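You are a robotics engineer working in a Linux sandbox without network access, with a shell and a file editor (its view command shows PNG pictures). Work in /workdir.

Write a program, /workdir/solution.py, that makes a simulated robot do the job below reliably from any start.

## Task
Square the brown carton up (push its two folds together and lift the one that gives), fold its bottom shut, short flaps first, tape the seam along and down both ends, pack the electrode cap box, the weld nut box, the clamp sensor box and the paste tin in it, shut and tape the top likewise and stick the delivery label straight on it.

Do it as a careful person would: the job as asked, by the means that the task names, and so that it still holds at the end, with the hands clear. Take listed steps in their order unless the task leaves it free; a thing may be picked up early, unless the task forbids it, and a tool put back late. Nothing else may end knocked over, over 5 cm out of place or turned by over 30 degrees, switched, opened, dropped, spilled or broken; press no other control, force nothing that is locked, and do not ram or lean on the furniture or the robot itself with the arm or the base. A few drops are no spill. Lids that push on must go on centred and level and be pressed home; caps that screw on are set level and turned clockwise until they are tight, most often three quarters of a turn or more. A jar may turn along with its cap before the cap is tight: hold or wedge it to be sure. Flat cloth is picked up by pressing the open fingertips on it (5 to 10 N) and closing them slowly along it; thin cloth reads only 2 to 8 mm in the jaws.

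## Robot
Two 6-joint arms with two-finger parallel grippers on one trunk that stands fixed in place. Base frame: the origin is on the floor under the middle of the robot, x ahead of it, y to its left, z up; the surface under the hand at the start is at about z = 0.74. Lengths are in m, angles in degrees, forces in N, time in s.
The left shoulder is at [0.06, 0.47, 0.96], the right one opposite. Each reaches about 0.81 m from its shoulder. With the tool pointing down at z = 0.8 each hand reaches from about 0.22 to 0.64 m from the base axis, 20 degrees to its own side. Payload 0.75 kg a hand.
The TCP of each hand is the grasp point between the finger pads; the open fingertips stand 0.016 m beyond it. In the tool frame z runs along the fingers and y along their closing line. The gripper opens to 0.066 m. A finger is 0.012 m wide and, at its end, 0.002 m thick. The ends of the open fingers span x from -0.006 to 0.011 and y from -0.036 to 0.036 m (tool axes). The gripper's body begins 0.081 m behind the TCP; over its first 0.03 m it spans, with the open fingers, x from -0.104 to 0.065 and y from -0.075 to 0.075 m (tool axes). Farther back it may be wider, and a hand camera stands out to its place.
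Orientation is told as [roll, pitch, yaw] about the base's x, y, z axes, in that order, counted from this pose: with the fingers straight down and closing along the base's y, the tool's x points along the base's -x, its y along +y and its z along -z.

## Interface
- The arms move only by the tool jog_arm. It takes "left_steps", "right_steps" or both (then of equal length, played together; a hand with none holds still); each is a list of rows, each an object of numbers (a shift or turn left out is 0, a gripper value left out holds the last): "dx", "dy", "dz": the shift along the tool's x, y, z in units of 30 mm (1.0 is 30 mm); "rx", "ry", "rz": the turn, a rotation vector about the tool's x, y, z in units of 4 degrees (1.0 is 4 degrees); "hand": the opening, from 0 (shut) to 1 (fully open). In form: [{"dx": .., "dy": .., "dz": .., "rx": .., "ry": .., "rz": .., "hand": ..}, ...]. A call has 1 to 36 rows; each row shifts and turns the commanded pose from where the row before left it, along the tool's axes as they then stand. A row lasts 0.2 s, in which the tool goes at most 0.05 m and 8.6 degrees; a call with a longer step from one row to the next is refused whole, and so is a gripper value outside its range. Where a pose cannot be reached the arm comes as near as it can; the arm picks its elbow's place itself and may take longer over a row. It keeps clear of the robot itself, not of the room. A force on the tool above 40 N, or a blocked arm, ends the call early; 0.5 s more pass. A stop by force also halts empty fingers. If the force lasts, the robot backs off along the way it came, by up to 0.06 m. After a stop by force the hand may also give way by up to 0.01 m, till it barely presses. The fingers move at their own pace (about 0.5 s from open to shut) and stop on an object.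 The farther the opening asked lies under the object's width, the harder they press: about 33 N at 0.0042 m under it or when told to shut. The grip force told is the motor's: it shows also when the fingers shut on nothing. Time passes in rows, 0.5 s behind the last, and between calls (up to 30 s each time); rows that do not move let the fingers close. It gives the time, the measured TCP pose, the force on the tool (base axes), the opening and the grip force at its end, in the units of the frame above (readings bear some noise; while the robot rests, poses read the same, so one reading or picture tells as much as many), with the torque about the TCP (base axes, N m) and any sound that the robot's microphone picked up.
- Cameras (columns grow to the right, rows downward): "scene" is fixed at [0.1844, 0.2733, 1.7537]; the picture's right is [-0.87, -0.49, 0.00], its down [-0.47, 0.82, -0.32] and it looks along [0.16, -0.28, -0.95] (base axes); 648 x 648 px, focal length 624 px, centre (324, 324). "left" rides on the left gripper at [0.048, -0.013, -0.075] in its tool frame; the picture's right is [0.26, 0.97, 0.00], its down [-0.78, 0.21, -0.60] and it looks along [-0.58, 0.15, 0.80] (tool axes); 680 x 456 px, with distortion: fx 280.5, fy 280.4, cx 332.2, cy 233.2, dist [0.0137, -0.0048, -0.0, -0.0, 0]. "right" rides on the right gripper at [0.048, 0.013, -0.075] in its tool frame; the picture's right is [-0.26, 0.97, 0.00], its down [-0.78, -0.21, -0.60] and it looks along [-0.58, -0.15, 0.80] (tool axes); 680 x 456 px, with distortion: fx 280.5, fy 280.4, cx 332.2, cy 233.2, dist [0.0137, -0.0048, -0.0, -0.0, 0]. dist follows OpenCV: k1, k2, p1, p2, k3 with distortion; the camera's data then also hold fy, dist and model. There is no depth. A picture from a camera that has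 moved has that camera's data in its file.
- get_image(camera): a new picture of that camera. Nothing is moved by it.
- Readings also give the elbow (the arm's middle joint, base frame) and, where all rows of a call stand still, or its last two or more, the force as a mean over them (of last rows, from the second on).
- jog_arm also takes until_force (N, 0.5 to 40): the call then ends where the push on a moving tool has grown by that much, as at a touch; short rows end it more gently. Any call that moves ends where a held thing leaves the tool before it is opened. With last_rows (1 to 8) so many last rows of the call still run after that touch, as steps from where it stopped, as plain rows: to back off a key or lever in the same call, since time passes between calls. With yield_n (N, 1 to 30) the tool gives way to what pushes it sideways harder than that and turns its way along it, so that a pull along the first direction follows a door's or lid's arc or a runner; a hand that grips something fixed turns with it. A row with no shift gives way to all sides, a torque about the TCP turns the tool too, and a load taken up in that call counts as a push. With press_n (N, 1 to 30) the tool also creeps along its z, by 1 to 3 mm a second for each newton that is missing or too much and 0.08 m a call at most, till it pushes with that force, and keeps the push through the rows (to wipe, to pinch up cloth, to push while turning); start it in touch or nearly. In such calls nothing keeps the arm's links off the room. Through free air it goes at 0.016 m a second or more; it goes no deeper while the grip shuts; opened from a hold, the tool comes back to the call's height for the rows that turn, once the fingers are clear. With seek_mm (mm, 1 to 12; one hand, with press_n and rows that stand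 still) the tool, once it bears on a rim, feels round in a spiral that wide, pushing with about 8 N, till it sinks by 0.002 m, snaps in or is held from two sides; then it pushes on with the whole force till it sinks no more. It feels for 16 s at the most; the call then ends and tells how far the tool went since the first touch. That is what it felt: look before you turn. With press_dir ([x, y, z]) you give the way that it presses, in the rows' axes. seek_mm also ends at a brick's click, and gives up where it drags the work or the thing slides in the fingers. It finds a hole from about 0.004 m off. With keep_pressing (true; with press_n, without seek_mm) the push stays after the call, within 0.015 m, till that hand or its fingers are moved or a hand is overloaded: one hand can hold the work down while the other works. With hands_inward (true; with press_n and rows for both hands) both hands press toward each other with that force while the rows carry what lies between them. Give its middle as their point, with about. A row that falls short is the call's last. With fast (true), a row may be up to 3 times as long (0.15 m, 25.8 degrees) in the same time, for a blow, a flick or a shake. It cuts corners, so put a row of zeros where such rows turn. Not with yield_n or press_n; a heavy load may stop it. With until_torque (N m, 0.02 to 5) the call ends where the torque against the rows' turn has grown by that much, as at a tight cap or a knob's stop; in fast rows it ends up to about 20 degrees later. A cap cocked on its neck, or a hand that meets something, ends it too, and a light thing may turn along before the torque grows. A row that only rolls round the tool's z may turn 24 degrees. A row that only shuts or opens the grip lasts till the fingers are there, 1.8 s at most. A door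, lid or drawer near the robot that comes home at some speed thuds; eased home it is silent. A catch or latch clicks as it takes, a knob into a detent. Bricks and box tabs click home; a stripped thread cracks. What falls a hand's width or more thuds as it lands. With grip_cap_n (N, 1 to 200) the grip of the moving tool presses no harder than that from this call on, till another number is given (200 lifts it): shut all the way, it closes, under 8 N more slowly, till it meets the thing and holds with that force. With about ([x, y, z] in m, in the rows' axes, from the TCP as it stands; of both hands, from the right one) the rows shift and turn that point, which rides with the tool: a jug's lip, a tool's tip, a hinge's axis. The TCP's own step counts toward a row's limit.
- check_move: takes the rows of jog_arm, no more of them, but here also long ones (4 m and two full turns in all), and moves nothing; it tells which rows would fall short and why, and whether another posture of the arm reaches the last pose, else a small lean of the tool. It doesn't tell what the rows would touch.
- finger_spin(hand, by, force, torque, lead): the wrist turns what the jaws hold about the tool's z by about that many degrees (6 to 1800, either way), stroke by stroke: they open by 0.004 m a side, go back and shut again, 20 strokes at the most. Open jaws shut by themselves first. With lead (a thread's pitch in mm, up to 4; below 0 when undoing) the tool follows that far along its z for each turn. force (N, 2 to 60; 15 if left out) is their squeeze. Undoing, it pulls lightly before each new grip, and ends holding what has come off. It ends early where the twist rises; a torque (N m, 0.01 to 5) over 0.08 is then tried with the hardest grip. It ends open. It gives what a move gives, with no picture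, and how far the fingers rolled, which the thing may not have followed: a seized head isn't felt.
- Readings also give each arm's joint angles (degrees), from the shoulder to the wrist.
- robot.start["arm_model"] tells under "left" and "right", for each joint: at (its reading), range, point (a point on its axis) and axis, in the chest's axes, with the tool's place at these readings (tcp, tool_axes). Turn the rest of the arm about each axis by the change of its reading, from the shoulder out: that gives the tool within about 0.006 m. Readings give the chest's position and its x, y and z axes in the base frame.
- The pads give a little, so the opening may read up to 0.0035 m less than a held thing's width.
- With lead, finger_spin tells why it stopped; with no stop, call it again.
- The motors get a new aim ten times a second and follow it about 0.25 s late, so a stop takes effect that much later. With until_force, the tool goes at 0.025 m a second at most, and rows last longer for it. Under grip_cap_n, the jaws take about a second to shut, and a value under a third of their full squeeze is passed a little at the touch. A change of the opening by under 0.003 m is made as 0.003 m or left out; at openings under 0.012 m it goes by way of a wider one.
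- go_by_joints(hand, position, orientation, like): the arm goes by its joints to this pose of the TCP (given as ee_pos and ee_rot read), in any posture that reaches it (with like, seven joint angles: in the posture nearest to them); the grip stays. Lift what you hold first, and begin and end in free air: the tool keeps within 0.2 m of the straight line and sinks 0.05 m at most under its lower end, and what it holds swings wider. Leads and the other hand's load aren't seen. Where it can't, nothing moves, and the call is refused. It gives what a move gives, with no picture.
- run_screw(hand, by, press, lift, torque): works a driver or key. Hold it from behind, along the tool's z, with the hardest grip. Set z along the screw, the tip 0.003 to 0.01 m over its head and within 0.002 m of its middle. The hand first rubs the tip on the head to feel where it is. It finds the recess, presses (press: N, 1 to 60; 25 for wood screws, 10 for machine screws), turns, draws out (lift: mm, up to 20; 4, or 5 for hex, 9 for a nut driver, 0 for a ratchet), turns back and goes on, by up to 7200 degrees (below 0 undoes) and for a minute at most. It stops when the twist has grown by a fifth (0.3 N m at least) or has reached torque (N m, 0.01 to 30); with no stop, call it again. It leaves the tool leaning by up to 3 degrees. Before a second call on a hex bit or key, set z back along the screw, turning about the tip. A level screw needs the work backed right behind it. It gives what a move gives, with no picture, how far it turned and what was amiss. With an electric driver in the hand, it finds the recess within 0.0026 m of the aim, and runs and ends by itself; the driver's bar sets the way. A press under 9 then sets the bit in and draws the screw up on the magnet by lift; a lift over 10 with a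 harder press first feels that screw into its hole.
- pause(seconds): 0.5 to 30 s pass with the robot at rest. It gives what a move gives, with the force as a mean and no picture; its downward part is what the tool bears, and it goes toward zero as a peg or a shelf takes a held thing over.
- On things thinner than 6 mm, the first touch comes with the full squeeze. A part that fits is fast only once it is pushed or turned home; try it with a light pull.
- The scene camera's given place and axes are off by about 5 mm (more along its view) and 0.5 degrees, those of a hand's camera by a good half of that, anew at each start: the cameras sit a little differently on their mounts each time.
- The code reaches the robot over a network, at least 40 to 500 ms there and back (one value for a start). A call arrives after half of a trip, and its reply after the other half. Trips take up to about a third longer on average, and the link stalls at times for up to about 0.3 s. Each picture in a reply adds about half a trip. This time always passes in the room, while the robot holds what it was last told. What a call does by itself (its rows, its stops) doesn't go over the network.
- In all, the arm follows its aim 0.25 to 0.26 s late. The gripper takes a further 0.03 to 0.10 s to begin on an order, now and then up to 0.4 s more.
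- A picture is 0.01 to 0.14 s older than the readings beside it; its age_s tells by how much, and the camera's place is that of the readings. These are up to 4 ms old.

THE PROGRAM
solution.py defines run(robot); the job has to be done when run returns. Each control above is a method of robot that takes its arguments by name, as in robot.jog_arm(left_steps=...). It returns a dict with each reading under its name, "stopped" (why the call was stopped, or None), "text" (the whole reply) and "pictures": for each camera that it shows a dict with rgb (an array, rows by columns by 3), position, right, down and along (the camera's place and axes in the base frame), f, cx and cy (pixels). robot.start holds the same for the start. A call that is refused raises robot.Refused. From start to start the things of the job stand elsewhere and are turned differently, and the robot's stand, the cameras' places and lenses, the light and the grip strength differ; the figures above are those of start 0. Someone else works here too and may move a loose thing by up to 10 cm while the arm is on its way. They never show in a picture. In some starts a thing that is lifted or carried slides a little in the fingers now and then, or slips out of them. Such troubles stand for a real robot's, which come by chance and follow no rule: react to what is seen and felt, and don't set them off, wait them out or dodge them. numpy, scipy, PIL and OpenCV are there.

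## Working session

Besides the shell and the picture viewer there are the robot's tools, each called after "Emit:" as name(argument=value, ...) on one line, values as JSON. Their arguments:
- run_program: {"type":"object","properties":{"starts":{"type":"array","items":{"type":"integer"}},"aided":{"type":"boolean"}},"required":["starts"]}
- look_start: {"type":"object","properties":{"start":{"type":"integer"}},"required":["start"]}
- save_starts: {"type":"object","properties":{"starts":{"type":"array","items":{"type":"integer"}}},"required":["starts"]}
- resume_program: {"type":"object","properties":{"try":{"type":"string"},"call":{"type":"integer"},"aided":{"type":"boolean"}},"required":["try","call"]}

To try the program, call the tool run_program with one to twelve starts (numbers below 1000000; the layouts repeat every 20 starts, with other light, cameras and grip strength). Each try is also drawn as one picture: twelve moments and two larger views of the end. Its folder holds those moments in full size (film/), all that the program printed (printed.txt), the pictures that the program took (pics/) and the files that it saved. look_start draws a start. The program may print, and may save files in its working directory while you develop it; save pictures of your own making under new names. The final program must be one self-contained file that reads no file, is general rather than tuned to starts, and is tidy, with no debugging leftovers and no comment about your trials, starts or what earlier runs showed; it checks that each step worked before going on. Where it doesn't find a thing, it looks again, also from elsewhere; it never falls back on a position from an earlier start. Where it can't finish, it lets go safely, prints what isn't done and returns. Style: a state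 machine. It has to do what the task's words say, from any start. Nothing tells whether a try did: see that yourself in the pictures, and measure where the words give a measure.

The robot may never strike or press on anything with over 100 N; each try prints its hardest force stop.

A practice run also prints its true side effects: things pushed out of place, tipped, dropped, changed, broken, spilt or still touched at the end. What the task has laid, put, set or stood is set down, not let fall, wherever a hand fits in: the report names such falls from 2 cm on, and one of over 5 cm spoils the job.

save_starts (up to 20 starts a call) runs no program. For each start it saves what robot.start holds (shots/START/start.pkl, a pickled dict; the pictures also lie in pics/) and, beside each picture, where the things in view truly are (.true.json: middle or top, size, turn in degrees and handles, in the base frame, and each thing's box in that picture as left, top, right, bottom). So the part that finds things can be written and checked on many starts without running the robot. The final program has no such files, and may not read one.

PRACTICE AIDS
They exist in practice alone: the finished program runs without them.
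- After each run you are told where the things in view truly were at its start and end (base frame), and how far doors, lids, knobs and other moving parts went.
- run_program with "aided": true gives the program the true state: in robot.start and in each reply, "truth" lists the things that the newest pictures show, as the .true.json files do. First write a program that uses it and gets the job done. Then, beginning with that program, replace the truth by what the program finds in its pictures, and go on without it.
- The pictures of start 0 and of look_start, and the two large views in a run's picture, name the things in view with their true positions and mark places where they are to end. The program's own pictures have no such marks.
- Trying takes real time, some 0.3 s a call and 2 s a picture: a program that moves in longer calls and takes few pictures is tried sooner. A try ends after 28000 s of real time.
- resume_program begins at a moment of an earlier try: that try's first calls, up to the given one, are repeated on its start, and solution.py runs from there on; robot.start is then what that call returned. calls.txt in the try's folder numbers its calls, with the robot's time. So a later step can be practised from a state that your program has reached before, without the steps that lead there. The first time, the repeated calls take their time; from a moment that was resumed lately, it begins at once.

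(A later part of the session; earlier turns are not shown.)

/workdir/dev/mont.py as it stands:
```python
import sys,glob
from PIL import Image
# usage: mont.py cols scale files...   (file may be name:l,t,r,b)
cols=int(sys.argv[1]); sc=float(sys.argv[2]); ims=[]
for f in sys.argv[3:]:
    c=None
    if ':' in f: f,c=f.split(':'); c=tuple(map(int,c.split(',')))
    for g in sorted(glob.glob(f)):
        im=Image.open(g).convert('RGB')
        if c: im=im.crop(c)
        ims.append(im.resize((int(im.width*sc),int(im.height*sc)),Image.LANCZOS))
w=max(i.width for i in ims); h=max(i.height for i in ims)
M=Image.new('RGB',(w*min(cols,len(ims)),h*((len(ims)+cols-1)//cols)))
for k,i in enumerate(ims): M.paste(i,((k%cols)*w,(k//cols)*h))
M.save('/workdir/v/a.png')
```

```bash
cd /workdir; cut -c1-110 runs/134_start121/calls.txt | sed -n 1,330p | awk '{printf "%s | ", $0; if (NR%3==0) print ""}' | sed -n 30,70p; ls runs/134_start121/pics | grep png | sed -n 50,130p | tr '\n' ' '; grep -n "def short_flap_way" -A45 src/50_ways.py; grep -n "def pictures" -B22 -A12 src/60_bench.py
```

```text
88 246.9 s jog_arm | 89 250.9 s jog_arm | 90 271.7 s pause | 
91 278.1 s jog_arm | 92 280.7 s jog_arm | 93 285.6 s jog_arm | 
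94 285.9 s get_image | 95 286.5 s get_image | 96 287.0 s get_image | 
97 292.6 s jog_arm | 98 294.0 s go_by_joints | 99 297.6 s jog_arm | 
100 300.4 s jog_arm | 101 300.7 s get_image | 102 301.1 s get_image | 
103 301.6 s get_image | 104 310.2 s jog_arm | 105 316.6 s jog_arm | 
106 319.2 s jog_arm | 107 320.5 s go_by_joints | 108 323.7 s jog_arm | 
109 326.8 s jog_arm | 110 327.1 s get_image | 111 327.6 s get_image | 
112 328.1 s get_image | 113 332.7 s jog_arm | 114 337.4 s jog_arm | 
115 337.7 s get_image | 116 338.1 s get_image | 117 338.5 s get_image | 
118 347.1 s jog_arm | 119 349.7 s jog_arm | 120 350.7 s jog_arm | 
121 356.0 s jog_arm | 122 357.8 s jog_arm | 123 358.9 s go_by_joints | 
124 359.1 s get_image | 125 359.6 s get_image | 126 364.1 s jog_arm | 
127 364.4 s get_image | 128 364.9 s get_image | 129 367.3 s jog_arm | 
130 368.5 s jog_arm | 131 372.9 s jog_arm | 132 377.7 s jog_arm | 
133 381.5 s jog_arm | 134 382.5 s go_by_joints | 135 382.8 s get_image | 
136 383.2 s get_image | 137 386.6 s jog_arm | 138 389.0 s jog_arm | 
139 390.6 s jog_arm | 140 393.2 s jog_arm | 141 393.5 s get_image | 
142 393.9 s get_image | 143 400.8 s jog_arm | 144 401.1 s get_image | 
145 401.5 s get_image | 146 404.7 s jog_arm | 147 405.0 s get_image | 
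148 405.5 s get_image | 149 409.7 s jog_arm | 150 410.9 s jog_arm | 
151 414.4 s jog_arm | 152 422.5 s jog_arm | 153 425.3 s jog_arm | 
154 426.6 s go_by_joints | 155 430.0 s jog_arm | 156 430.3 s get_image | 
157 430.7 s get_image | 158 432.6 s jog_arm | 159 433.6 s jog_arm | 
160 434.6 s jog_arm | 161 434.9 s get_image | 162 435.3 s get_image | 
163 436.7 s jog_arm | 164 437.0 s get_image | 165 437.4 s get_image | 
166 438.8 s jog_arm | 167 439.1 s get_image | 168 439.5 s get_image | 
169 441.0 s jog_arm | 170 445.9 s jog_arm | 171 446.2 s get_image | 
172 446.6 s get_image | 173 447.1 s get_image | 174 448.5 s jog_arm | 
175 450.8 s pause | 176 453.4 s jog_arm | 177 456.8 s jog_arm | 
178 463.9 s jog_arm | 179 465.3 s go_by_joints | 180 470.5 s jog_arm | 
181 474.9 s jog_arm | 182 476.1 s jog_arm | 183 478.6 s jog_arm | 
184 480.4 s jog_arm | 185 483.8 s jog_arm | 186 484.1 s get_image | 
187 484.6 s get_image | 188 485.0 s get_image | 189 487.1 s jog_arm | 
190 489.4 s jog_arm | 191 489.6 s get_image | 192 490.1 s get_image | 
193 490.5 s get_image | 194 493.2 s jog_arm | 195 496.0 s jog_arm | 
196 496.3 s get_image | 197 496.7 s get_image | 198 497.2 s get_image | 
199 499.2 s jog_arm | 200 500.8 s jog_arm | 201 501.1 s get_image | 
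202 501.5 s get_image | 203 502.0 s get_image | 204 507.1 s jog_arm | 
205 512.1 s jog_arm | 206 512.4 s get_image | 207 512.8 s get_image | 
208 513.2 s get_image | 209 519.0 s jog_arm | 210 523.9 s jog_arm | 
171_scene.png 172_right.png 174_scene.png 175_right.png 184_scene.png 185_right.png 189_scene.png 190_right.png 192_scene.png 193_right.png 195_scene.png 196_right.png 199_scene.png 200_left.png 201_right.png 215_scene.png 216_left.png 217_right.png 220_scene.png 221_left.png 222_right.png 225_scene.png 226_left.png 227_right.png 230_scene.png 231_left.png 232_right.png 235_scene.png 236_left.png 237_right.png 241_scene.png 242_right.png 244_scene.png 245_right.png 251_scene.png 252_left.png 257_scene.png 258_right.png 260_scene.png 261_right.png 263_scene.png 264_right.png 272_scene.png 273_right.png 277_scene.png 278_right.png 280_scene.png 281_right.png 283_scene.png 284_right.png 287_scene.png 288_left.png 289_right.png 303_scene.png 304_left.png 305_right.png 308_scene.png 309_left.png 310_right.png 313_scene.png 314_left.png 315_right.png 318_scene.png 319_left.png 320_right.png 323_scene.png 324_left.png 325_right.png 332_scene.png 333_right.png 335_scene.png 336_right.png 343_scene.png 344_left.png 349_scene.png 350_right.png 352_scene.png 353_right.png 355_scene.png 356_right.png 364_scene.png 93:def short_flap_way(side, carton, bearing):
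94-    """Fold a short flap in with one finger, rolling the hand so that the other brings the front flap over it; draw out.
95-
96-    The finger starts high on the flap, because a harder push on both ends would buckle the open tube.
97-    """
98-    s = SIDES[side]
99-    wall = carton.flap(1, side, 0) @ Pose(R=turn(s * 90 * Z))
100-
101-    def key(angle, spin=0, opening=FULL_OPENING, gap=0.004, inward=0, down=0, out=0.0, pace=0.015):
102-        radius = np.interp(angle, (21, 90), (0.05 if carton.sealed else 0.068, 0.035))
103-        tip = vec(-0.034, s * (radius * sind(angle) - gap * cosd(angle) - out), radius * cosd(angle) + gap * sind(angle) + 0.4 * out)
104-        finger = Pose(wall(tip), carton.pose.R @ turn(bearing * Z) @ leaning(side, 62, s * spin))
105-        return Key(finger @ Pose((0, s * (opening / 2 + 0.001), -0.016)), opening, wall.R @ vec(0, s * inward, -down), pace)
106-
107-    outside, inside = key(90, 90, gap=0.008, out=0.09, pace=0.01), key(90, 90, gap=0.008, pace=0.01)
108-    keys = [outside, inside]
109-    if not carton.short_flaps_in():
110-        keys = [key(0, gap=0.03), key(0, gap=0.008, pace=0.01)]
111-        keys += [key(angle, inward=np.interp(angle, (0, 42, 98), (0, 4, 0)), down=6 * angle / 98) for angle in range(7, 99, 7)]
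112-        keys += [key(98, spin, gap=0.002, down=6) for spin in (30, 60)]
113-    keys += [key(98, 90, opening, gap=0.002, down=6) for opening in (FULL_OPENING, 0.022, 0.022)]
114-    return [keys, [key(90, 90, 0.022, gap=0.008, pace=0.003), inside, outside]]
115-
116-
117-def back_flap_way(carton, slant):
118-    """The right hand comes round the back flap's edge; swings it most of the way down; slips off it."""
119-    def key(angle, opening, out=0.0, down=0):
120-        flap = carton.flap(1, "back", angle)
121-        ahead = cosd(slant) * flap.R[:, 1] - sind(slant) * flap.R[:, 2]
122-        return Key(Pose(flap(0, -0.115, 0.066) - out * ahead, axes_zy(ahead, flap.R[:, 0])), opening, -down * Z, 0.012)
123-
124-    start = min(carton.flaps[2], 70)
125-    return [[key(start, 0.04, 0.05), key(start, 0.04)], [key(angle, 0, down=4) for angle in np.linspace(start, 75, 7)[1:]],
126-            [key(75, 0.012), key(75, 0.012), key(75, 0.012, 0.05)]]
127-
128-
129-def holding_way(carton, tilt):
130-    """The left hand presses both long flaps shut, with a finger on each."""
131-    return [[Key(tool_at(carton.pose(0, 0.085, HALF_HEIGHT + height), carton.pose.R @ leaning("left", tilt)), FULL_OPENING,
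132-                 -down * Z, 0.004)
133-             for height, down in ((0.035, 0), (0.002, 18))]]
134-
135-
136-def front_flap_way(carton, tilt):
137-    """One finger of the left hand swings the front flap down while the other comes over the back flap; both press them shut."""
138-    R = carton.pose.R @ leaning("left", tilt)
2-
3-# ---------------------------------------------------------------- what lies on the bench
4-
5-class Bench:
6-    """What the cameras have shown of the things on the table."""
7-
8-    def __init__(self, robot, arms):
9-        self.robot, self.arms = robot, arms
10-        self.errors, self.tones = {}, {}
11-        self.carton = self.gun = self.label = None
12-        self.gun_rest, self.gun_upset = "on its side", False
13-        self.items = packing_list()
14-        self.fixtures, self.feeder, self.doubts, self.edges = [BACK_WALL], [], [], None
15-
16-    def picture(self, camera):
17-        picture = self.robot.get_image(camera=camera)["pictures"][camera]
18-        view = View(camera, picture, self.arms[camera].angles if camera in SIDES else None)
19-        if self.errors:
20-            view.correct(self.errors[camera])
21-            view.table = self.tones[camera]
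22-        return view
23-
24:    def pictures(self, *cameras):
25-        return [self.picture(camera) for camera in ("scene", *cameras)]
26-
27-    def calibrate(self, views):
28-        """Find the errors of the arms and cameras from overlapping views. Gives the landmarks seen."""
29-        places, sightings = landmarks(views)
30-        if len(places) < 100:
31-            raise Failed("the pictures have too little in common")
32-        errors, places = adjust(views, places, sightings)
33-        self.errors = dict(zip(CAMERAS, errors))
34-        for camera in CAMERAS:
35-            own = [view for view in views if view.camera == camera]
36-            self.tones[camera] = table_tone(own)
```

View /workdir/runs/134_start121/film.png

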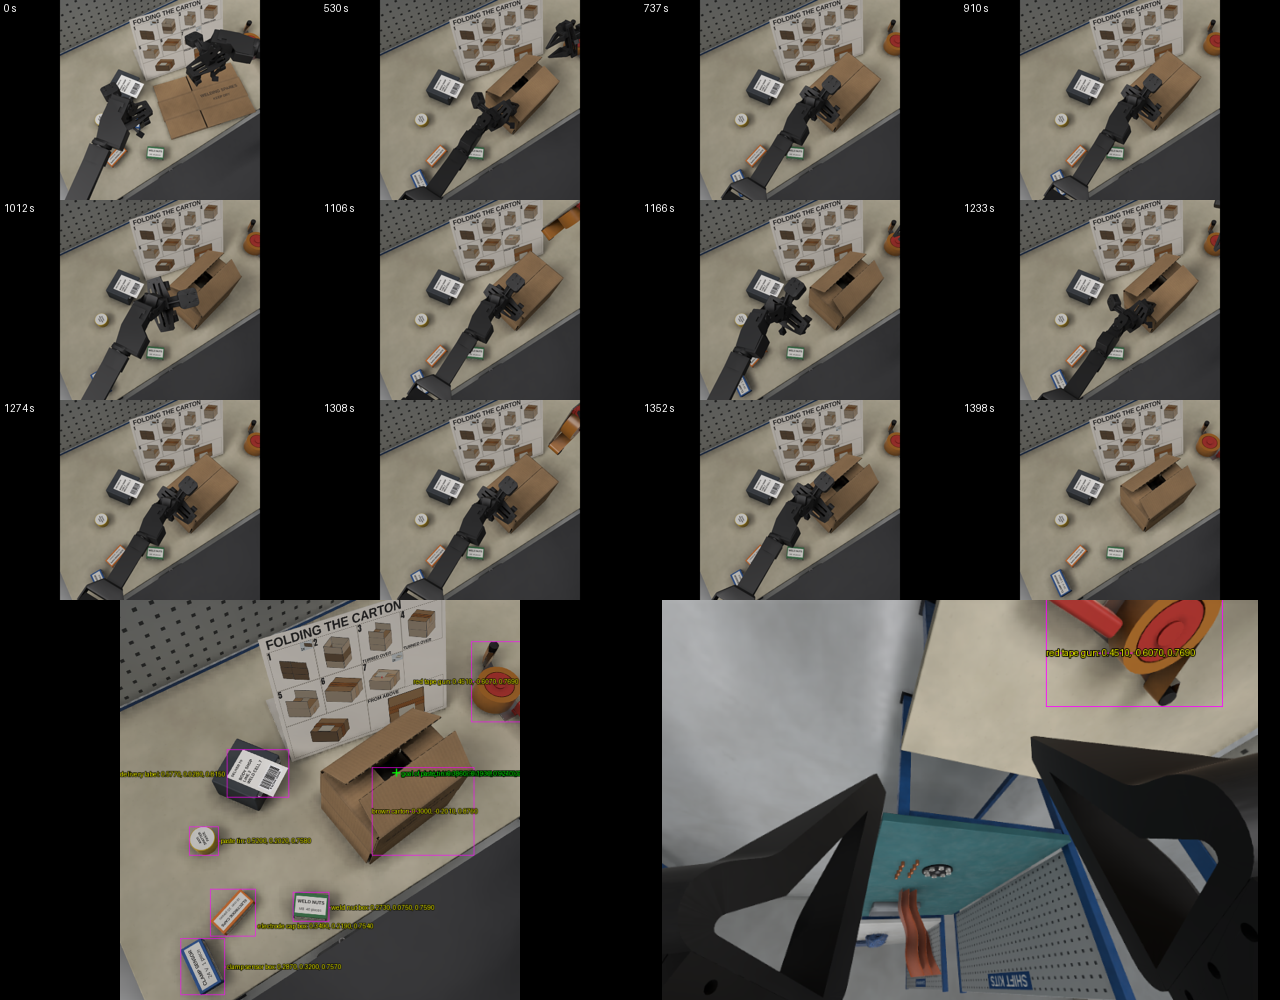

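```bash
cd /workdir; cat runs/134_start121/pics/200_left.json | head -c 900; echo; sed -n 1,95p src/30_views.py; grep -n "^def fit" -A62 src/40_fit.py; grep -n "^def coverage" -A14 src/40_fit.py
```

```text
{"position": [0.3022, -0.0284, 0.9699], "right": [0.8853, 0.4374, -0.1579], "down": [0.225, -0.1058, 0.9686], "along": [0.4069, -0.893, -0.1921], "f": 280.5, "cx": 332.2, "cy": 233.2, "fy": 280.4, "dist": [0.0137, -0.0048, -0.0, -0.0, 0], "model": "radial", "age_s": 0.027}


# ---------------------------------------------------------------- cameras and their calibration

CAMERAS = ("left", "right", "scene")
CAMERA_ON_TOOL = {side: Pose((0.048, s * 0.013, -0.075), axes_zx((-0.58, -s * 0.15, 0.80), vec(-s * 0.26, 0.97, 0)))
                  for side, s in SIDES.items()}
ARM_SPREAD = [1.0, 0.6, 0.6, 3.0, 2.0, 3.0] + [0.003] * 3
MOUNT_SPREAD = {camera: [0.007] * 3 + [0.6] * 3 if camera == "scene" else [0.003] * 3 + [0.3] * 3 for camera in CAMERAS}
WOBBLE = [0.0005] * 3 + [0.06] * 3


class View:
    """A picture freed of distortion. Its pose has x to the right, y downward and z along the line of sight."""

    def __init__(self, camera, picture, angles=None):
        self.camera, self.angles = camera, angles
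        self.focal = vec(picture["f"], picture.get("fy", picture["f"]))
        self.centre = vec(picture["cx"], picture["cy"]) - 0.5
        self.rgb = np.ascontiguousarray(picture["rgb"])
        if "dist" in picture:
            lens = np.column_stack([np.diag([*self.focal, 0])[:, :2], [*self.centre, 1]])
            self.rgb = cv2.undistort(self.rgb, lens, np.array(picture["dist"], float))
        self.size = np.array(self.rgb.shape[1::-1])
        self.told = self.pose = Pose(picture["position"], axes_zx(picture["along"], np.array(picture["right"])))
        self.table, self.maps = None, {}

    def correct(self, errors):
        """Allow for six joint zeros, the shift of the shoulder, and the shift and turn of the camera on its mount."""
        self.pose = self.told @ Pose(errors[9:12], turn(errors[12:]))
        if self.angles is not None:
            read, true = forward(self.camera, self.angles), forward(self.camera, self.angles + errors[:6])
            self.pose = true @ read.inverse() @ self.pose + errors[6:9]

    def depths(self, points):
        return (points - self.pose.p) @ self.pose.R[:, 2]

    def pixels(self, points):
        local = (points - self.pose.p) @ self.pose.R
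        return self.centre + self.focal * local[..., :2] / np.maximum(local[..., 2:], 0.01)

    def rays(self, pixels):
        flat = (np.asarray(pixels, float) - self.centre) / self.focal
        rays = np.concatenate([flat, np.ones_like(flat[..., :1])], -1) @ self.pose.R.T
        return rays / np.linalg.norm(rays, axis=-1, keepdims=True)

    def shows(self, pixels, border=4):
        return np.all((pixels > border) & (pixels < self.size - 1 - border), axis=-1)


def features(view):
    grey = cv2.cvtColor(view.rgb, cv2.COLOR_RGB2GRAY)
    lit = cv2.GaussianBlur(grey, (0, 0), 6) > 0.4 * np.percentile(grey, 85)
    mask = cv2.erode(lit.astype(np.uint8), np.ones((5, 5)))
    spots, looks = cv2.SIFT_create(2500, contrastThreshold=0.02).detectAndCompute(grey, mask)
    if looks is None:
        return np.zeros((0, 2)), np.zeros((0, 128), np.float32)
    return np.array([spot.pt for spot in spots]) - 0.25, np.sqrt(looks / looks.sum(1, keepdims=True))


def meeting_point(origins, rays):
    """The point nearest to some rays, and how widely they fan out."""
    across = np.eye(3) - rays[:, :, None] * rays[:, None, :]
    total = across.sum(0)
    return np.linalg.solve(total + 1e-9 * np.eye(3), np.einsum("nij,nj->i", across, origins)), np.linalg.eigvalsh(total)[0]


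def landmarks(views):
    """Spots seen in several views: their places, and rows of (view, landmark, column, row) for each sighting."""
    found = [features(view) for view in views]
    links = []
    first = np.cumsum([0] + [len(pixels) for pixels, _ in found])
    for i, j in zip(*np.triu_indices(len(views), 1)):
        if min(len(found[i][0]), len(found[j][0])) < 12:
            continue
        pairs = np.array([(a.queryIdx, a.trainIdx) for a, b in cv2.BFMatcher().knnMatch(found[i][1], found[j][1], k=2)
                          if a.distance < 0.75 * b.distance])
        if len(pairs) >= 12:
            flat = [(found[k][0][pairs[:, n]] - views[k].centre) / views[k].focal for n, k in enumerate((i, j))]
            agree = cv2.findEssentialMat(*flat, np.eye(3), cv2.RANSAC, 0.999, 1 / 280)[1]
            if agree is not None and agree.sum() >= 12:
                links += list(pairs[agree.ravel() > 0] + first[[i, j]])
    links = np.array(links, int).reshape(-1, 2)
    groups = connected_components(sparse.coo_matrix((np.ones(len(links)), links.T), shape=(first[-1],) * 2))[1]
    owners = np.repeat(np.arange(len(views)), np.diff(first))
    pixels = np.vstack([pixels for pixels, _ in found])
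    places, sightings = [], []
    for group in np.flatnonzero(np.bincount(groups) >= 2):
        members = np.flatnonzero(groups == group)
        seen = [(views[owners[m]], pixels[m]) for m in members]
        place, fan = meeting_point(np.array([v.pose.p for v, _ in seen]), np.array([v.rays(px) for v, px in seen]))
        if (len(set(owners[members])) == len(members) and fan > 0.02 and norm(place - (0.5, 0, 0.85)) < 0.7
                and all(norm(v.pixels(place) - px) < 0.15 * v.focal[0] for v, px in seen)):
            sightings += [(owners[m], len(places), *pixels[m]) for m in members]
            places.append(place)
159:def fit(views, colour, shape, guess, spread, reach=0.015):
160-    """Adjust a shape's values till its outline lies on the edges in the views.
161-
162-    `shape(values)` gives convex pieces as arrays of corners; `spread` tells how far each value may be off.
163-    Gives the values and, for each view, the share of the unhidden outline that agrees.
164-    """
165-    guess, spread = np.array(guess, float), np.array(spread, float)
166-    change, shares = np.zeros(len(guess)), np.zeros(len(views))
167-    for limit in np.geomspace(reach, 0.003, 6):
168-        values = guess + spread * change
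169-        pieces = shape(values)
170-        corners = np.vstack(pieces)
171-        moved = [np.vstack(shape(values + 0.01 * step)) for step in np.diag(spread)]
172-        slopes, misses = [np.zeros((0, len(guess)))], [np.zeros(0)]
173-        for i, view in enumerate(views):
174-            mixtures, normals = outline(view, pieces)
175-            shares[i] = 0
176-            if len(normals) < 8:
177-                continue
178-            like = likeness(view, colour)
179-            pixels = view.pixels(mixtures @ corners)
180-            scale = view.depths(mixtures @ corners) / view.focal[0]
181-            offsets, found = edge_offsets(like, pixels, normals, np.maximum(limit / scale, 2))
182-            sides = sample(like, pixels[:, None] + normals[:, None] * vec(-3, 3)[:, None])
183-            shares[i] = found.sum() / max(np.sum(found | (np.abs(sides).min(1) > 0.3)), len(found) / 3)
184-            if shares[i] > 0.4:
185-                slope = [((view.pixels(mixtures @ shifted) - pixels) * normals).sum(1) for shifted in moved]
186-                slopes.append((100 * np.array(slope) * scale).T[found])
187-                misses.append((offsets * scale)[found])
188-        slopes, misses, step = np.vstack(slopes), np.concatenate(misses), np.zeros(len(guess))
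189-        for _ in range(6):
190-            weights = 1 / (0.002 ** 2 + (limit / 4) ** 2) / (1 + ((misses - slopes @ step) / (limit / 3)) ** 2)
191-            step = np.linalg.solve(slopes.T * weights @ slopes + np.eye(len(guess)), slopes.T * weights @ misses - change)
192-        change += step
193-    return guess + spread * change, shares
194-
195-
196-def agreement(views, colour, pieces):
197-    """How well the edges in the views bear out the outline of some convex pieces."""
198-    return np.sum(fit(views, colour, lambda _: pieces, [0], [1], 0.003)[1] ** 4)
199-
200-
201-def locate(views, colour, shape, known, yaws, least, border=None, reach=0.006):
202-    """(x, y, yaw) of a level shape, at the place that the views bear out best; None if they do not show it.
203-
204-    A shape with a `known` place is looked for there first, and then round about it.
205-    """
206-    def fitted(guess):
207-        place, shares = fit(views, colour, shape, guess, (0.01, 0.01, 8), reach)
208-        if border and not any(bordered(view, border, shape(place)) > 0.25 for view in views):
209-            shares[:] = 0
210-        return np.sum(shares[shares > 0.55] ** 4), shares.max(), place
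211-
212-    found = []
213-    if known is not None:
214-        support, share, place = fitted(known)
215-        if share > 0.93:
216-            return place
217-        if share > 0.8:
218-            found.append((support, place))
219-    for view in views:
220-        guess, merit = search(view, colour, shape, *((TABLE_MIDDLE, 0.6) if known is None else (known, 0.22)), yaws, border)
221-        if merit > least / 2:
70:def coverage(view, colour, pieces):
71-    """The area of some convex pieces that shows in a colour, less the area that does not."""
72-    mask = silhouette([view.pixels(piece) for piece in pieces if view.depths(piece).min() > 0.02], view.size)
73-    return float((likeness(view, colour) * mask).sum() * (view.depths(np.vstack(pieces)).mean() / view.focal[0]) ** 2)
74-
75-
76-def search(view, colour, shape, around, radius, yaws, border=None, cell=0.0025):
77-    """The best match of a level shape within `radius` of a place: (x, y, yaw) and its merit, 1 at the most.
78-
79-    The shape has `colour` inside, and round it another one or, if given, that of `border`.
80-    """
81-    base = np.vstack(shape(vec(*around[:2], 0)))
82-    height = base[:, 2].mean()
83-
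84-    def footprint(points):
```

```bash
cd /workdir; p=runs/134_start121/pics; python dev/mont.py 3 0.7 $p/199_scene.png $p/200_left.png $p/201_right.png $p/287_scene.png $p/288_left.png $p/289_right.png
```

```text
(no output)
```

View /workdir/v/a.png

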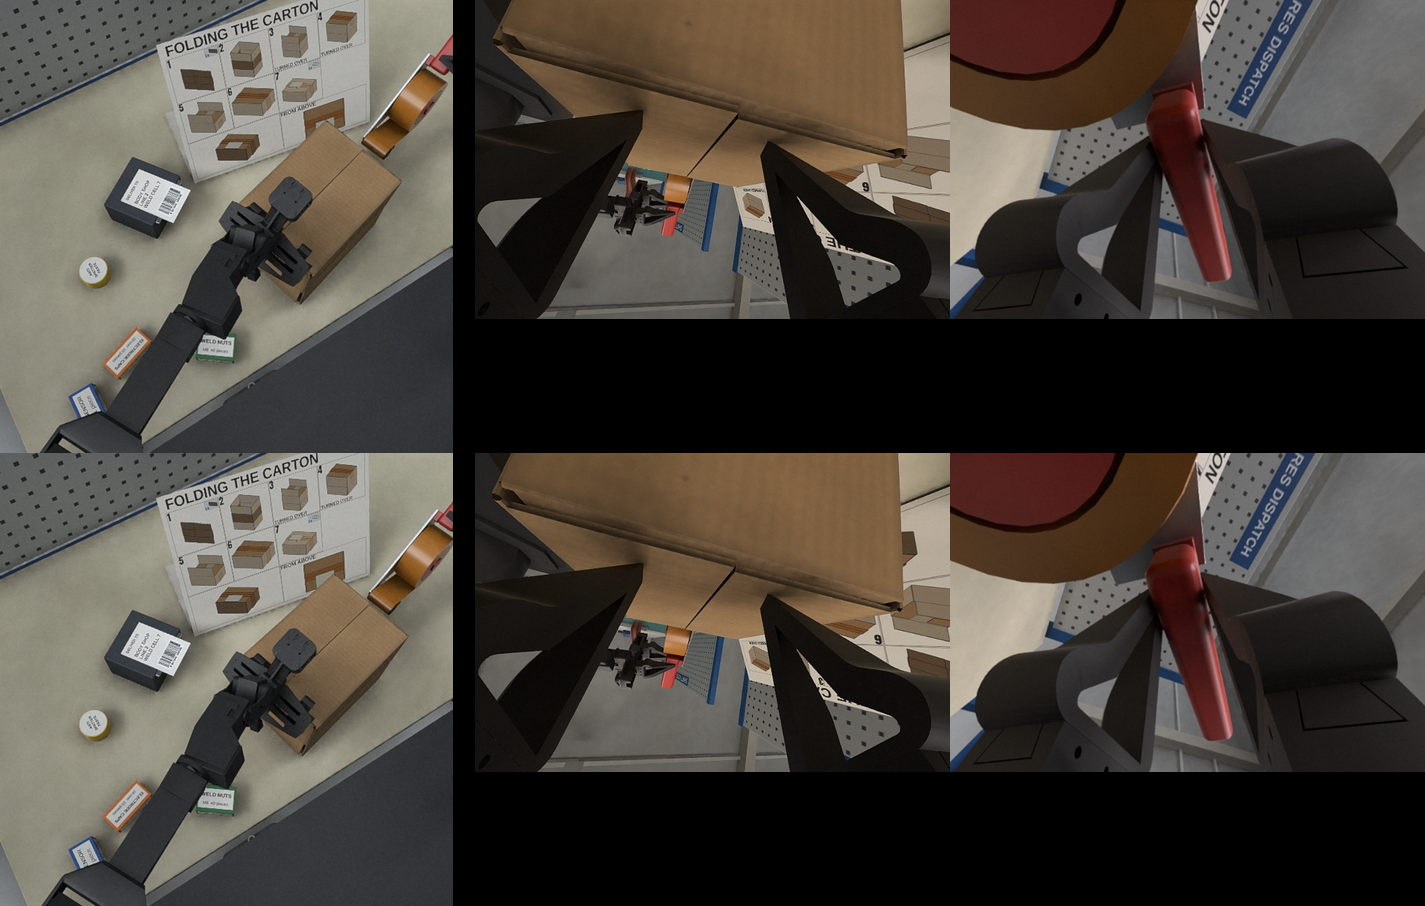

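```bash
cd /workdir; grep -n "^def \|^class \|    def " src/20_arms.py | head -70; grep -n "    def reach" -A14 src/20_arms.py; sed -n 36,60p src/60_bench.py; sed -n 1,68p src/40_fit.py
```

```text
14:def shoulder(side):
18:def chain(side, q):
33:def forward(side, q):
37:def postures(side, pose):
54:def inverse(side, pose, near=None):
60:class Load:
63:    def __init__(self, thing, grip, width, solids, mass=0.0, centre=(0, 0, 0), point=None):
74:def weight_torques(side, q, load):
86:def push_torques(side, q, force, point):
92:def comfort(q):
97:def least_bend(a, b):
104:class Key:
110:    def __init__(self, pose, opening=None, push=(0, 0, 0), pace=0.015):
113:    def rows_to(self, key, point):
118:    def toward(self, key, part, point):
124:def filled_in(keys):
134:class Arm:
137:    def __init__(self, side):
142:    def recalibrate(self, zero, shift):
146:    def read(self, reply):
150:    def at(self, q):
153:    def reach(self, pose, near=None):
157:    def pose(self):
161:    def goal(self):
165:    def key(self):
168:    def idle(self):
171:    def has_lost_load(self):
174:    def take_measured(self):
180:    def command_for(self, q):
191:    def row_to(self, pose, opening):
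199:    def frames(self, q):
203:    def solids(self, q=None, width=None):
208:    def clearance(self, q, crowd, width):
214:    def line(self, start, keys):
223:    def rehearse(self, keys, clear, touched, bend, bar):
246:def other(side):
250:def joint_steps(side, start, end, step, swing):
258:def flips(a, b):
262:def bent(q, like):
267:def through(stops):
275:def find_route(arm, end, crowd, width, margin, barred):
283:    def free(a, b):
297:    def aside(q):
306:    def cost(route):
318:class Arms:
321:    def __init__(self, robot):
329:    def __getitem__(self, side):
332:    def note(self, reply):
337:    def anchor(self, side, q):
352:    def jog(self, **arguments):
359:    def check(self, reply):
371:    def play(self, paths):
397:    def follow(self, **tracks):
411:    def travel(self, side, end, things, opening=None, margin=0.025, barred=()):
439:    def sink(self, side, depth, step):
449:    def grip(self, side, opening, force=200):
453:    def wait(self, seconds):
153:    def reach(self, pose, near=None):
154-        return inverse(self.side, pose + -self.shift, near)
155-
156-    @property
157-    def pose(self):
158-        return self.at(self.angles + self.zero)
159-
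160-    @property
161-    def goal(self):
162-        return self.at(self.q)
163-
164-    @property
165-    def key(self):
166-        return Key(self.goal, self.opening, self.push, 0.004)
167-
            self.tones[camera] = table_tone(own)
            for view in own:
                view.table = self.tones[camera]
        for side in SIDES:
            self.arms[side].recalibrate(self.errors[side][:6], self.errors[side][6:9])
        return places[~np.isnan(places[:, 0])]

    def things(self, *without):
        """The solids of all that stands on the table."""
        solids = self.fixtures + self.feeder
        if "items" not in without:
            solids += [item.solid() for item in self.items if item.pose and item not in without]
        if self.carton and "carton" not in without:
            solids += self.carton.solids()
        if self.gun and "gun" not in without:
            solids += [part.moved(self.gun) for part in GUN_PARTS]
        if self.label and "label" not in without:
            solids.append(Solid(self.label, LABEL_SIZE))
        return solids

    def dropped(self, thing, pose):
        """Note that a thing has fallen from a pose, and is to be looked for under it."""
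        if isinstance(thing, Item):
            thing.pose, thing.upset = thing.resting(place_of(pose)), True
        else:


# ---------------------------------------------------------------- fitting shapes to pictures

TABLE_MIDDLE = vec(0.42, -0.1)
HUES = {"card": vec(0.18, -0.19), "orange": vec(0.42, -0.36), "green": vec(-0.4, -0.16), "blue": vec(-0.35, 0.38),
        "yellow": vec(0.1, -0.55), "red": vec(0.85, 0.05), "tape": vec(0.4, -0.7)}
WHITES = {"white": 1.15, "shaded white": 0.6}


def tones(view):
    """Logarithms of red over green, blue over green and green for each pixel."""
    red, green, blue = cv2.split(np.log(cv2.GaussianBlur(view.rgb.astype(np.float32), (0, 0), 0.7) + 2))
    return np.dstack([red - green, blue - green, green])


def table_tone(views):
    """The tone in which a camera shows the bare table."""
    places = np.mgrid[0.2:0.62:0.015, -0.7:0.55:0.015, TABLE:TABLE + 1].reshape(3, -1).T
    seen = []
    for view in views:
        pixels = view.pixels(places)
        columns, rows = pixels[view.shows(pixels) & (view.depths(places) > 0.05)].round().astype(int).T
        seen.append(tones(view)[rows, columns])
    seen = np.vstack(seen)
    seen = seen[seen[:, 2] > np.percentile(seen[:, 2], 90) - 0.5]
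    tone = np.median(seen, 0)
    for radius in (0.12, 0.06, 0.04):
        tone = np.median(seen[np.linalg.norm(seen[:, :2] - tone[:2], axis=1) < radius], 0)
    return tone


def likeness(view, colour):
    """For each pixel: 1 where it has that colour, -1 where it has not, 0 where a dark part of the robot may hide it."""
    if colour not in view.maps:
        tone = tones(view) - view.table
        chroma, light = tone[..., :2], tone[..., 2]
        dark = (light < -0.6) & (chroma[..., 1] > -0.07) & (np.abs(chroma[..., 0]) < 0.2) | (light < -2.0)
        if colour in WHITES:
            table = np.exp(view.table[2] + vec(view.table[0], 0, view.table[1]))
            level = (view.rgb / table).astype(np.float32)
            like = np.clip(5 * (np.minimum(level[..., 2], 1.15 * level[..., 0]) - WHITES[colour]), -5, 1.5)
        elif colour == "gun":
            pink = np.where(light > -0.7, np.clip((chroma @ vec(1, 0.8) - 0.125) / 0.03, -1, 1), -1)
            like = np.max([likeness(view, "red"), likeness(view, "tape"), pink], 0)
            like[(chroma[..., 0] > 0.4) & (chroma[..., 1] < 0.1)] = 1
        else:
            hue = HUES[colour]
            along, across = chroma @ hue / (hue @ hue), np.abs(chroma @ vec(-hue[1], hue[0])) / (hue @ hue)
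            least = 0.7 if colour == "orange" else 0.5
            like = np.clip((along - least) / 0.25, -1, np.clip((0.2 + 0.25 * along - across) / 0.06, -1, 1))
            like[dark | (along > 2.6) & (colour == "card")] = 0
        view.maps[colour] = like.astype(np.float32)
    return view.maps[colour]


def sample(image, pixels):
    pixels = pixels.astype(np.float32)
    return cv2.remap(image, pixels[..., 0], pixels[..., 1], cv2.INTER_LINEAR)


def silhouette(pieces, size):
    """A mask of the convex hulls of some sets of pixels."""
    mask = np.zeros(size[::-1], np.uint8)
    for pixels in pieces:
        cv2.fillConvexPoly(mask, cv2.convexHull(np.round(16 * np.clip(pixels, -1e4, 1e4)).astype(np.int32)), 1, shift=4)
    return mask
```

```bash
cd /workdir; ls runs/134_start121/pics | grep png | head -20 | tr '\n' ' '; for s in 122 123 126; do echo; echo == $s; ls runs/134_start$s/film | tr '\n' ' '; tail -1 runs/134_start$s/calls.txt; done; grep -n "def find_item" -A42 src/60_bench.py; cat src/16_things.py | sed -n '/^class Item/,/^def packing_list/p'
```

```text
000_left.png 000_right.png 000_scene.png 007_right.png 010_right.png 012_right.png 015_right.png 018_right.png 020_right.png 023_right.png 028_left.png 031_left.png 033_left.png 036_left.png 039_left.png 041_left.png 044_left.png 047_scene.png 050_scene.png 051_left.png 
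== 122
00_0s.png 01_183s.png 02_485s.png 03_668s.png 04_872s.png 05_980s.png 06_1108s.png 07_1171s.png 08_1208s.png 09_1230s.png 10_1247s.png 11_1295s.png 570 1295.1 s jog_arm

== 123
00_0s.png 01_30s.png 02_50s.png 03_78s.png 04_112s.png 05_142s.png 06_163s.png 07_198s.png 08_241s.png 09_291s.png 10_328s.png 11_376s.png 159 375.6 s jog_arm

== 126
00_0s.png 01_133s.png 02_270s.png 03_493s.png 04_639s.png 05_803s.png 06_951s.png 07_1004s.png 08_1058s.png 09_1100s.png 10_1145s.png 11_1211s.png 494 1210.7 s jog_arm
98:    def find_item(self, item, views):
99-        """An item is known by its white label and the colour round it; only the tin's thin rim calls for a label brighter than the table."""
100-        for white in ("white", "shaded white") if item.round else ("shaded white", "white"):
101-            found = []
102-            for size in item.sizes():
103-                shape = partial(item.label, size)
104-                place = locate(views, white, shape, place_of(item.pose), [0] if item.round else range(0, 180, 10), 0.1, item.colour)
105-                if place is not None:
106-                    found.append((agreement(views, white, shape(place)), size, place))
107-            if found:
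108-                _, item.size, place = max(found, key=lambda option: option[0])
109-                item.pose = item.resting(place)
110-                return True
111-        return False
112-
113-    def locate_gun(self, views, rest, near):
114-        return locate(views, GUN_COLOURS[rest], partial(resting_gun_pieces, rest), near, range(0, 360, 8), 0.5, reach=0.012)
115-
116-    def find_gun(self, views):
117-        place = self.locate_gun(views, self.gun_rest, place_of(self.gun))
118-        if place is not None:
119-            self.gun = gun_resting(place, self.gun_rest)
120-        return place is not None
121-
122-    def find_tumbled_gun(self, near, views):
123-        """The tape gun near a place, resting in whichever way accounts best for its red handle and its roll."""
124-        found = []
125-        for rest, colour in GUN_COLOURS.items():
126-            place = self.locate_gun(views, rest, near)
127-            if place is not None:
128-                handle, *_, roll = pieces = resting_gun_pieces(rest, place)
129-                if all(max(coverage(view, hue, [part]) for view in views) > 0.0008 for hue, part in (("red", handle), (colour, roll))):
130-                    found.append((agreement(views, colour, pieces), rest, place))
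131-        if found:
132-            _, self.gun_rest, place = max(found, key=lambda option: option[0])
133-            self.gun, self.gun_upset = gun_resting(place, self.gun_rest), False
134-        return bool(found)
135-
136-    def find_label(self, views):
137-        place = locate(views, "white", lambda place: [Solid(label_resting(place), LABEL_SIZE).corners()], place_of(self.label),
138-                       range(-90, 90, 6), 0.6)
139-        if place is not None:
140-            self.label = label_resting(place)
class Item:
    """A thing to pack. `pose` is that of its middle, with x along its length; None once it is packed."""

    def __init__(self, name, colour, size, slot):
        self.name, self.colour, self.size, self.slot = name, colour, vec(*size), vec(*slot)
        self.round = size[0] == size[1]
        self.pose, self.upset, self.failed_grips = None, False, []

    def __str__(self):
        return self.name

    def resting(self, place):
        return level((*place[:2], TABLE + self.size[2] / 2), place[2])

    def sizes(self):
        """Its length, width and height as it may lie; a box that has been upset may have rolled onto a long side."""
        return [self.size] + [self.size[[0, 2, 1]]] * (self.upset and not self.round)

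    def solid(self, pose=None):
        return Solid(pose or self.pose, self.size)

    def grips(self, stances):
        """Poses of the tool, in the item's axes, that take it across its width; a stance is a pitch, a roll and an offset along it."""
        def grip(spin, pitch, roll, along):
            height = max(self.size[2] - 0.01, 0.024, 0.019 + 0.036 * sind(abs(roll)))
            over = Pose((along, 0, height - self.size[2] / 2), turn(spin * Z) @ turn(pitch * Y))
            return over @ Pose(-0.016 * sind(roll) * Y, turn(roll * X) @ DOWN)

        return [grip(spin, pitch, roll, along) for pitch, roll, along in stances if not (self.round and along)
                for spin in range(0, 360, 30 if self.round else 180)]

    def label(self, size, place):
        """The white label on its top."""
        top = level((*place[:2], TABLE + size[2]), place[2])
        return [drum(top.p, 0.0265, 0)[::2] if self.round else Solid(top, size * (0.9, 0.735, 0)).corners()]


def packing_list():
```

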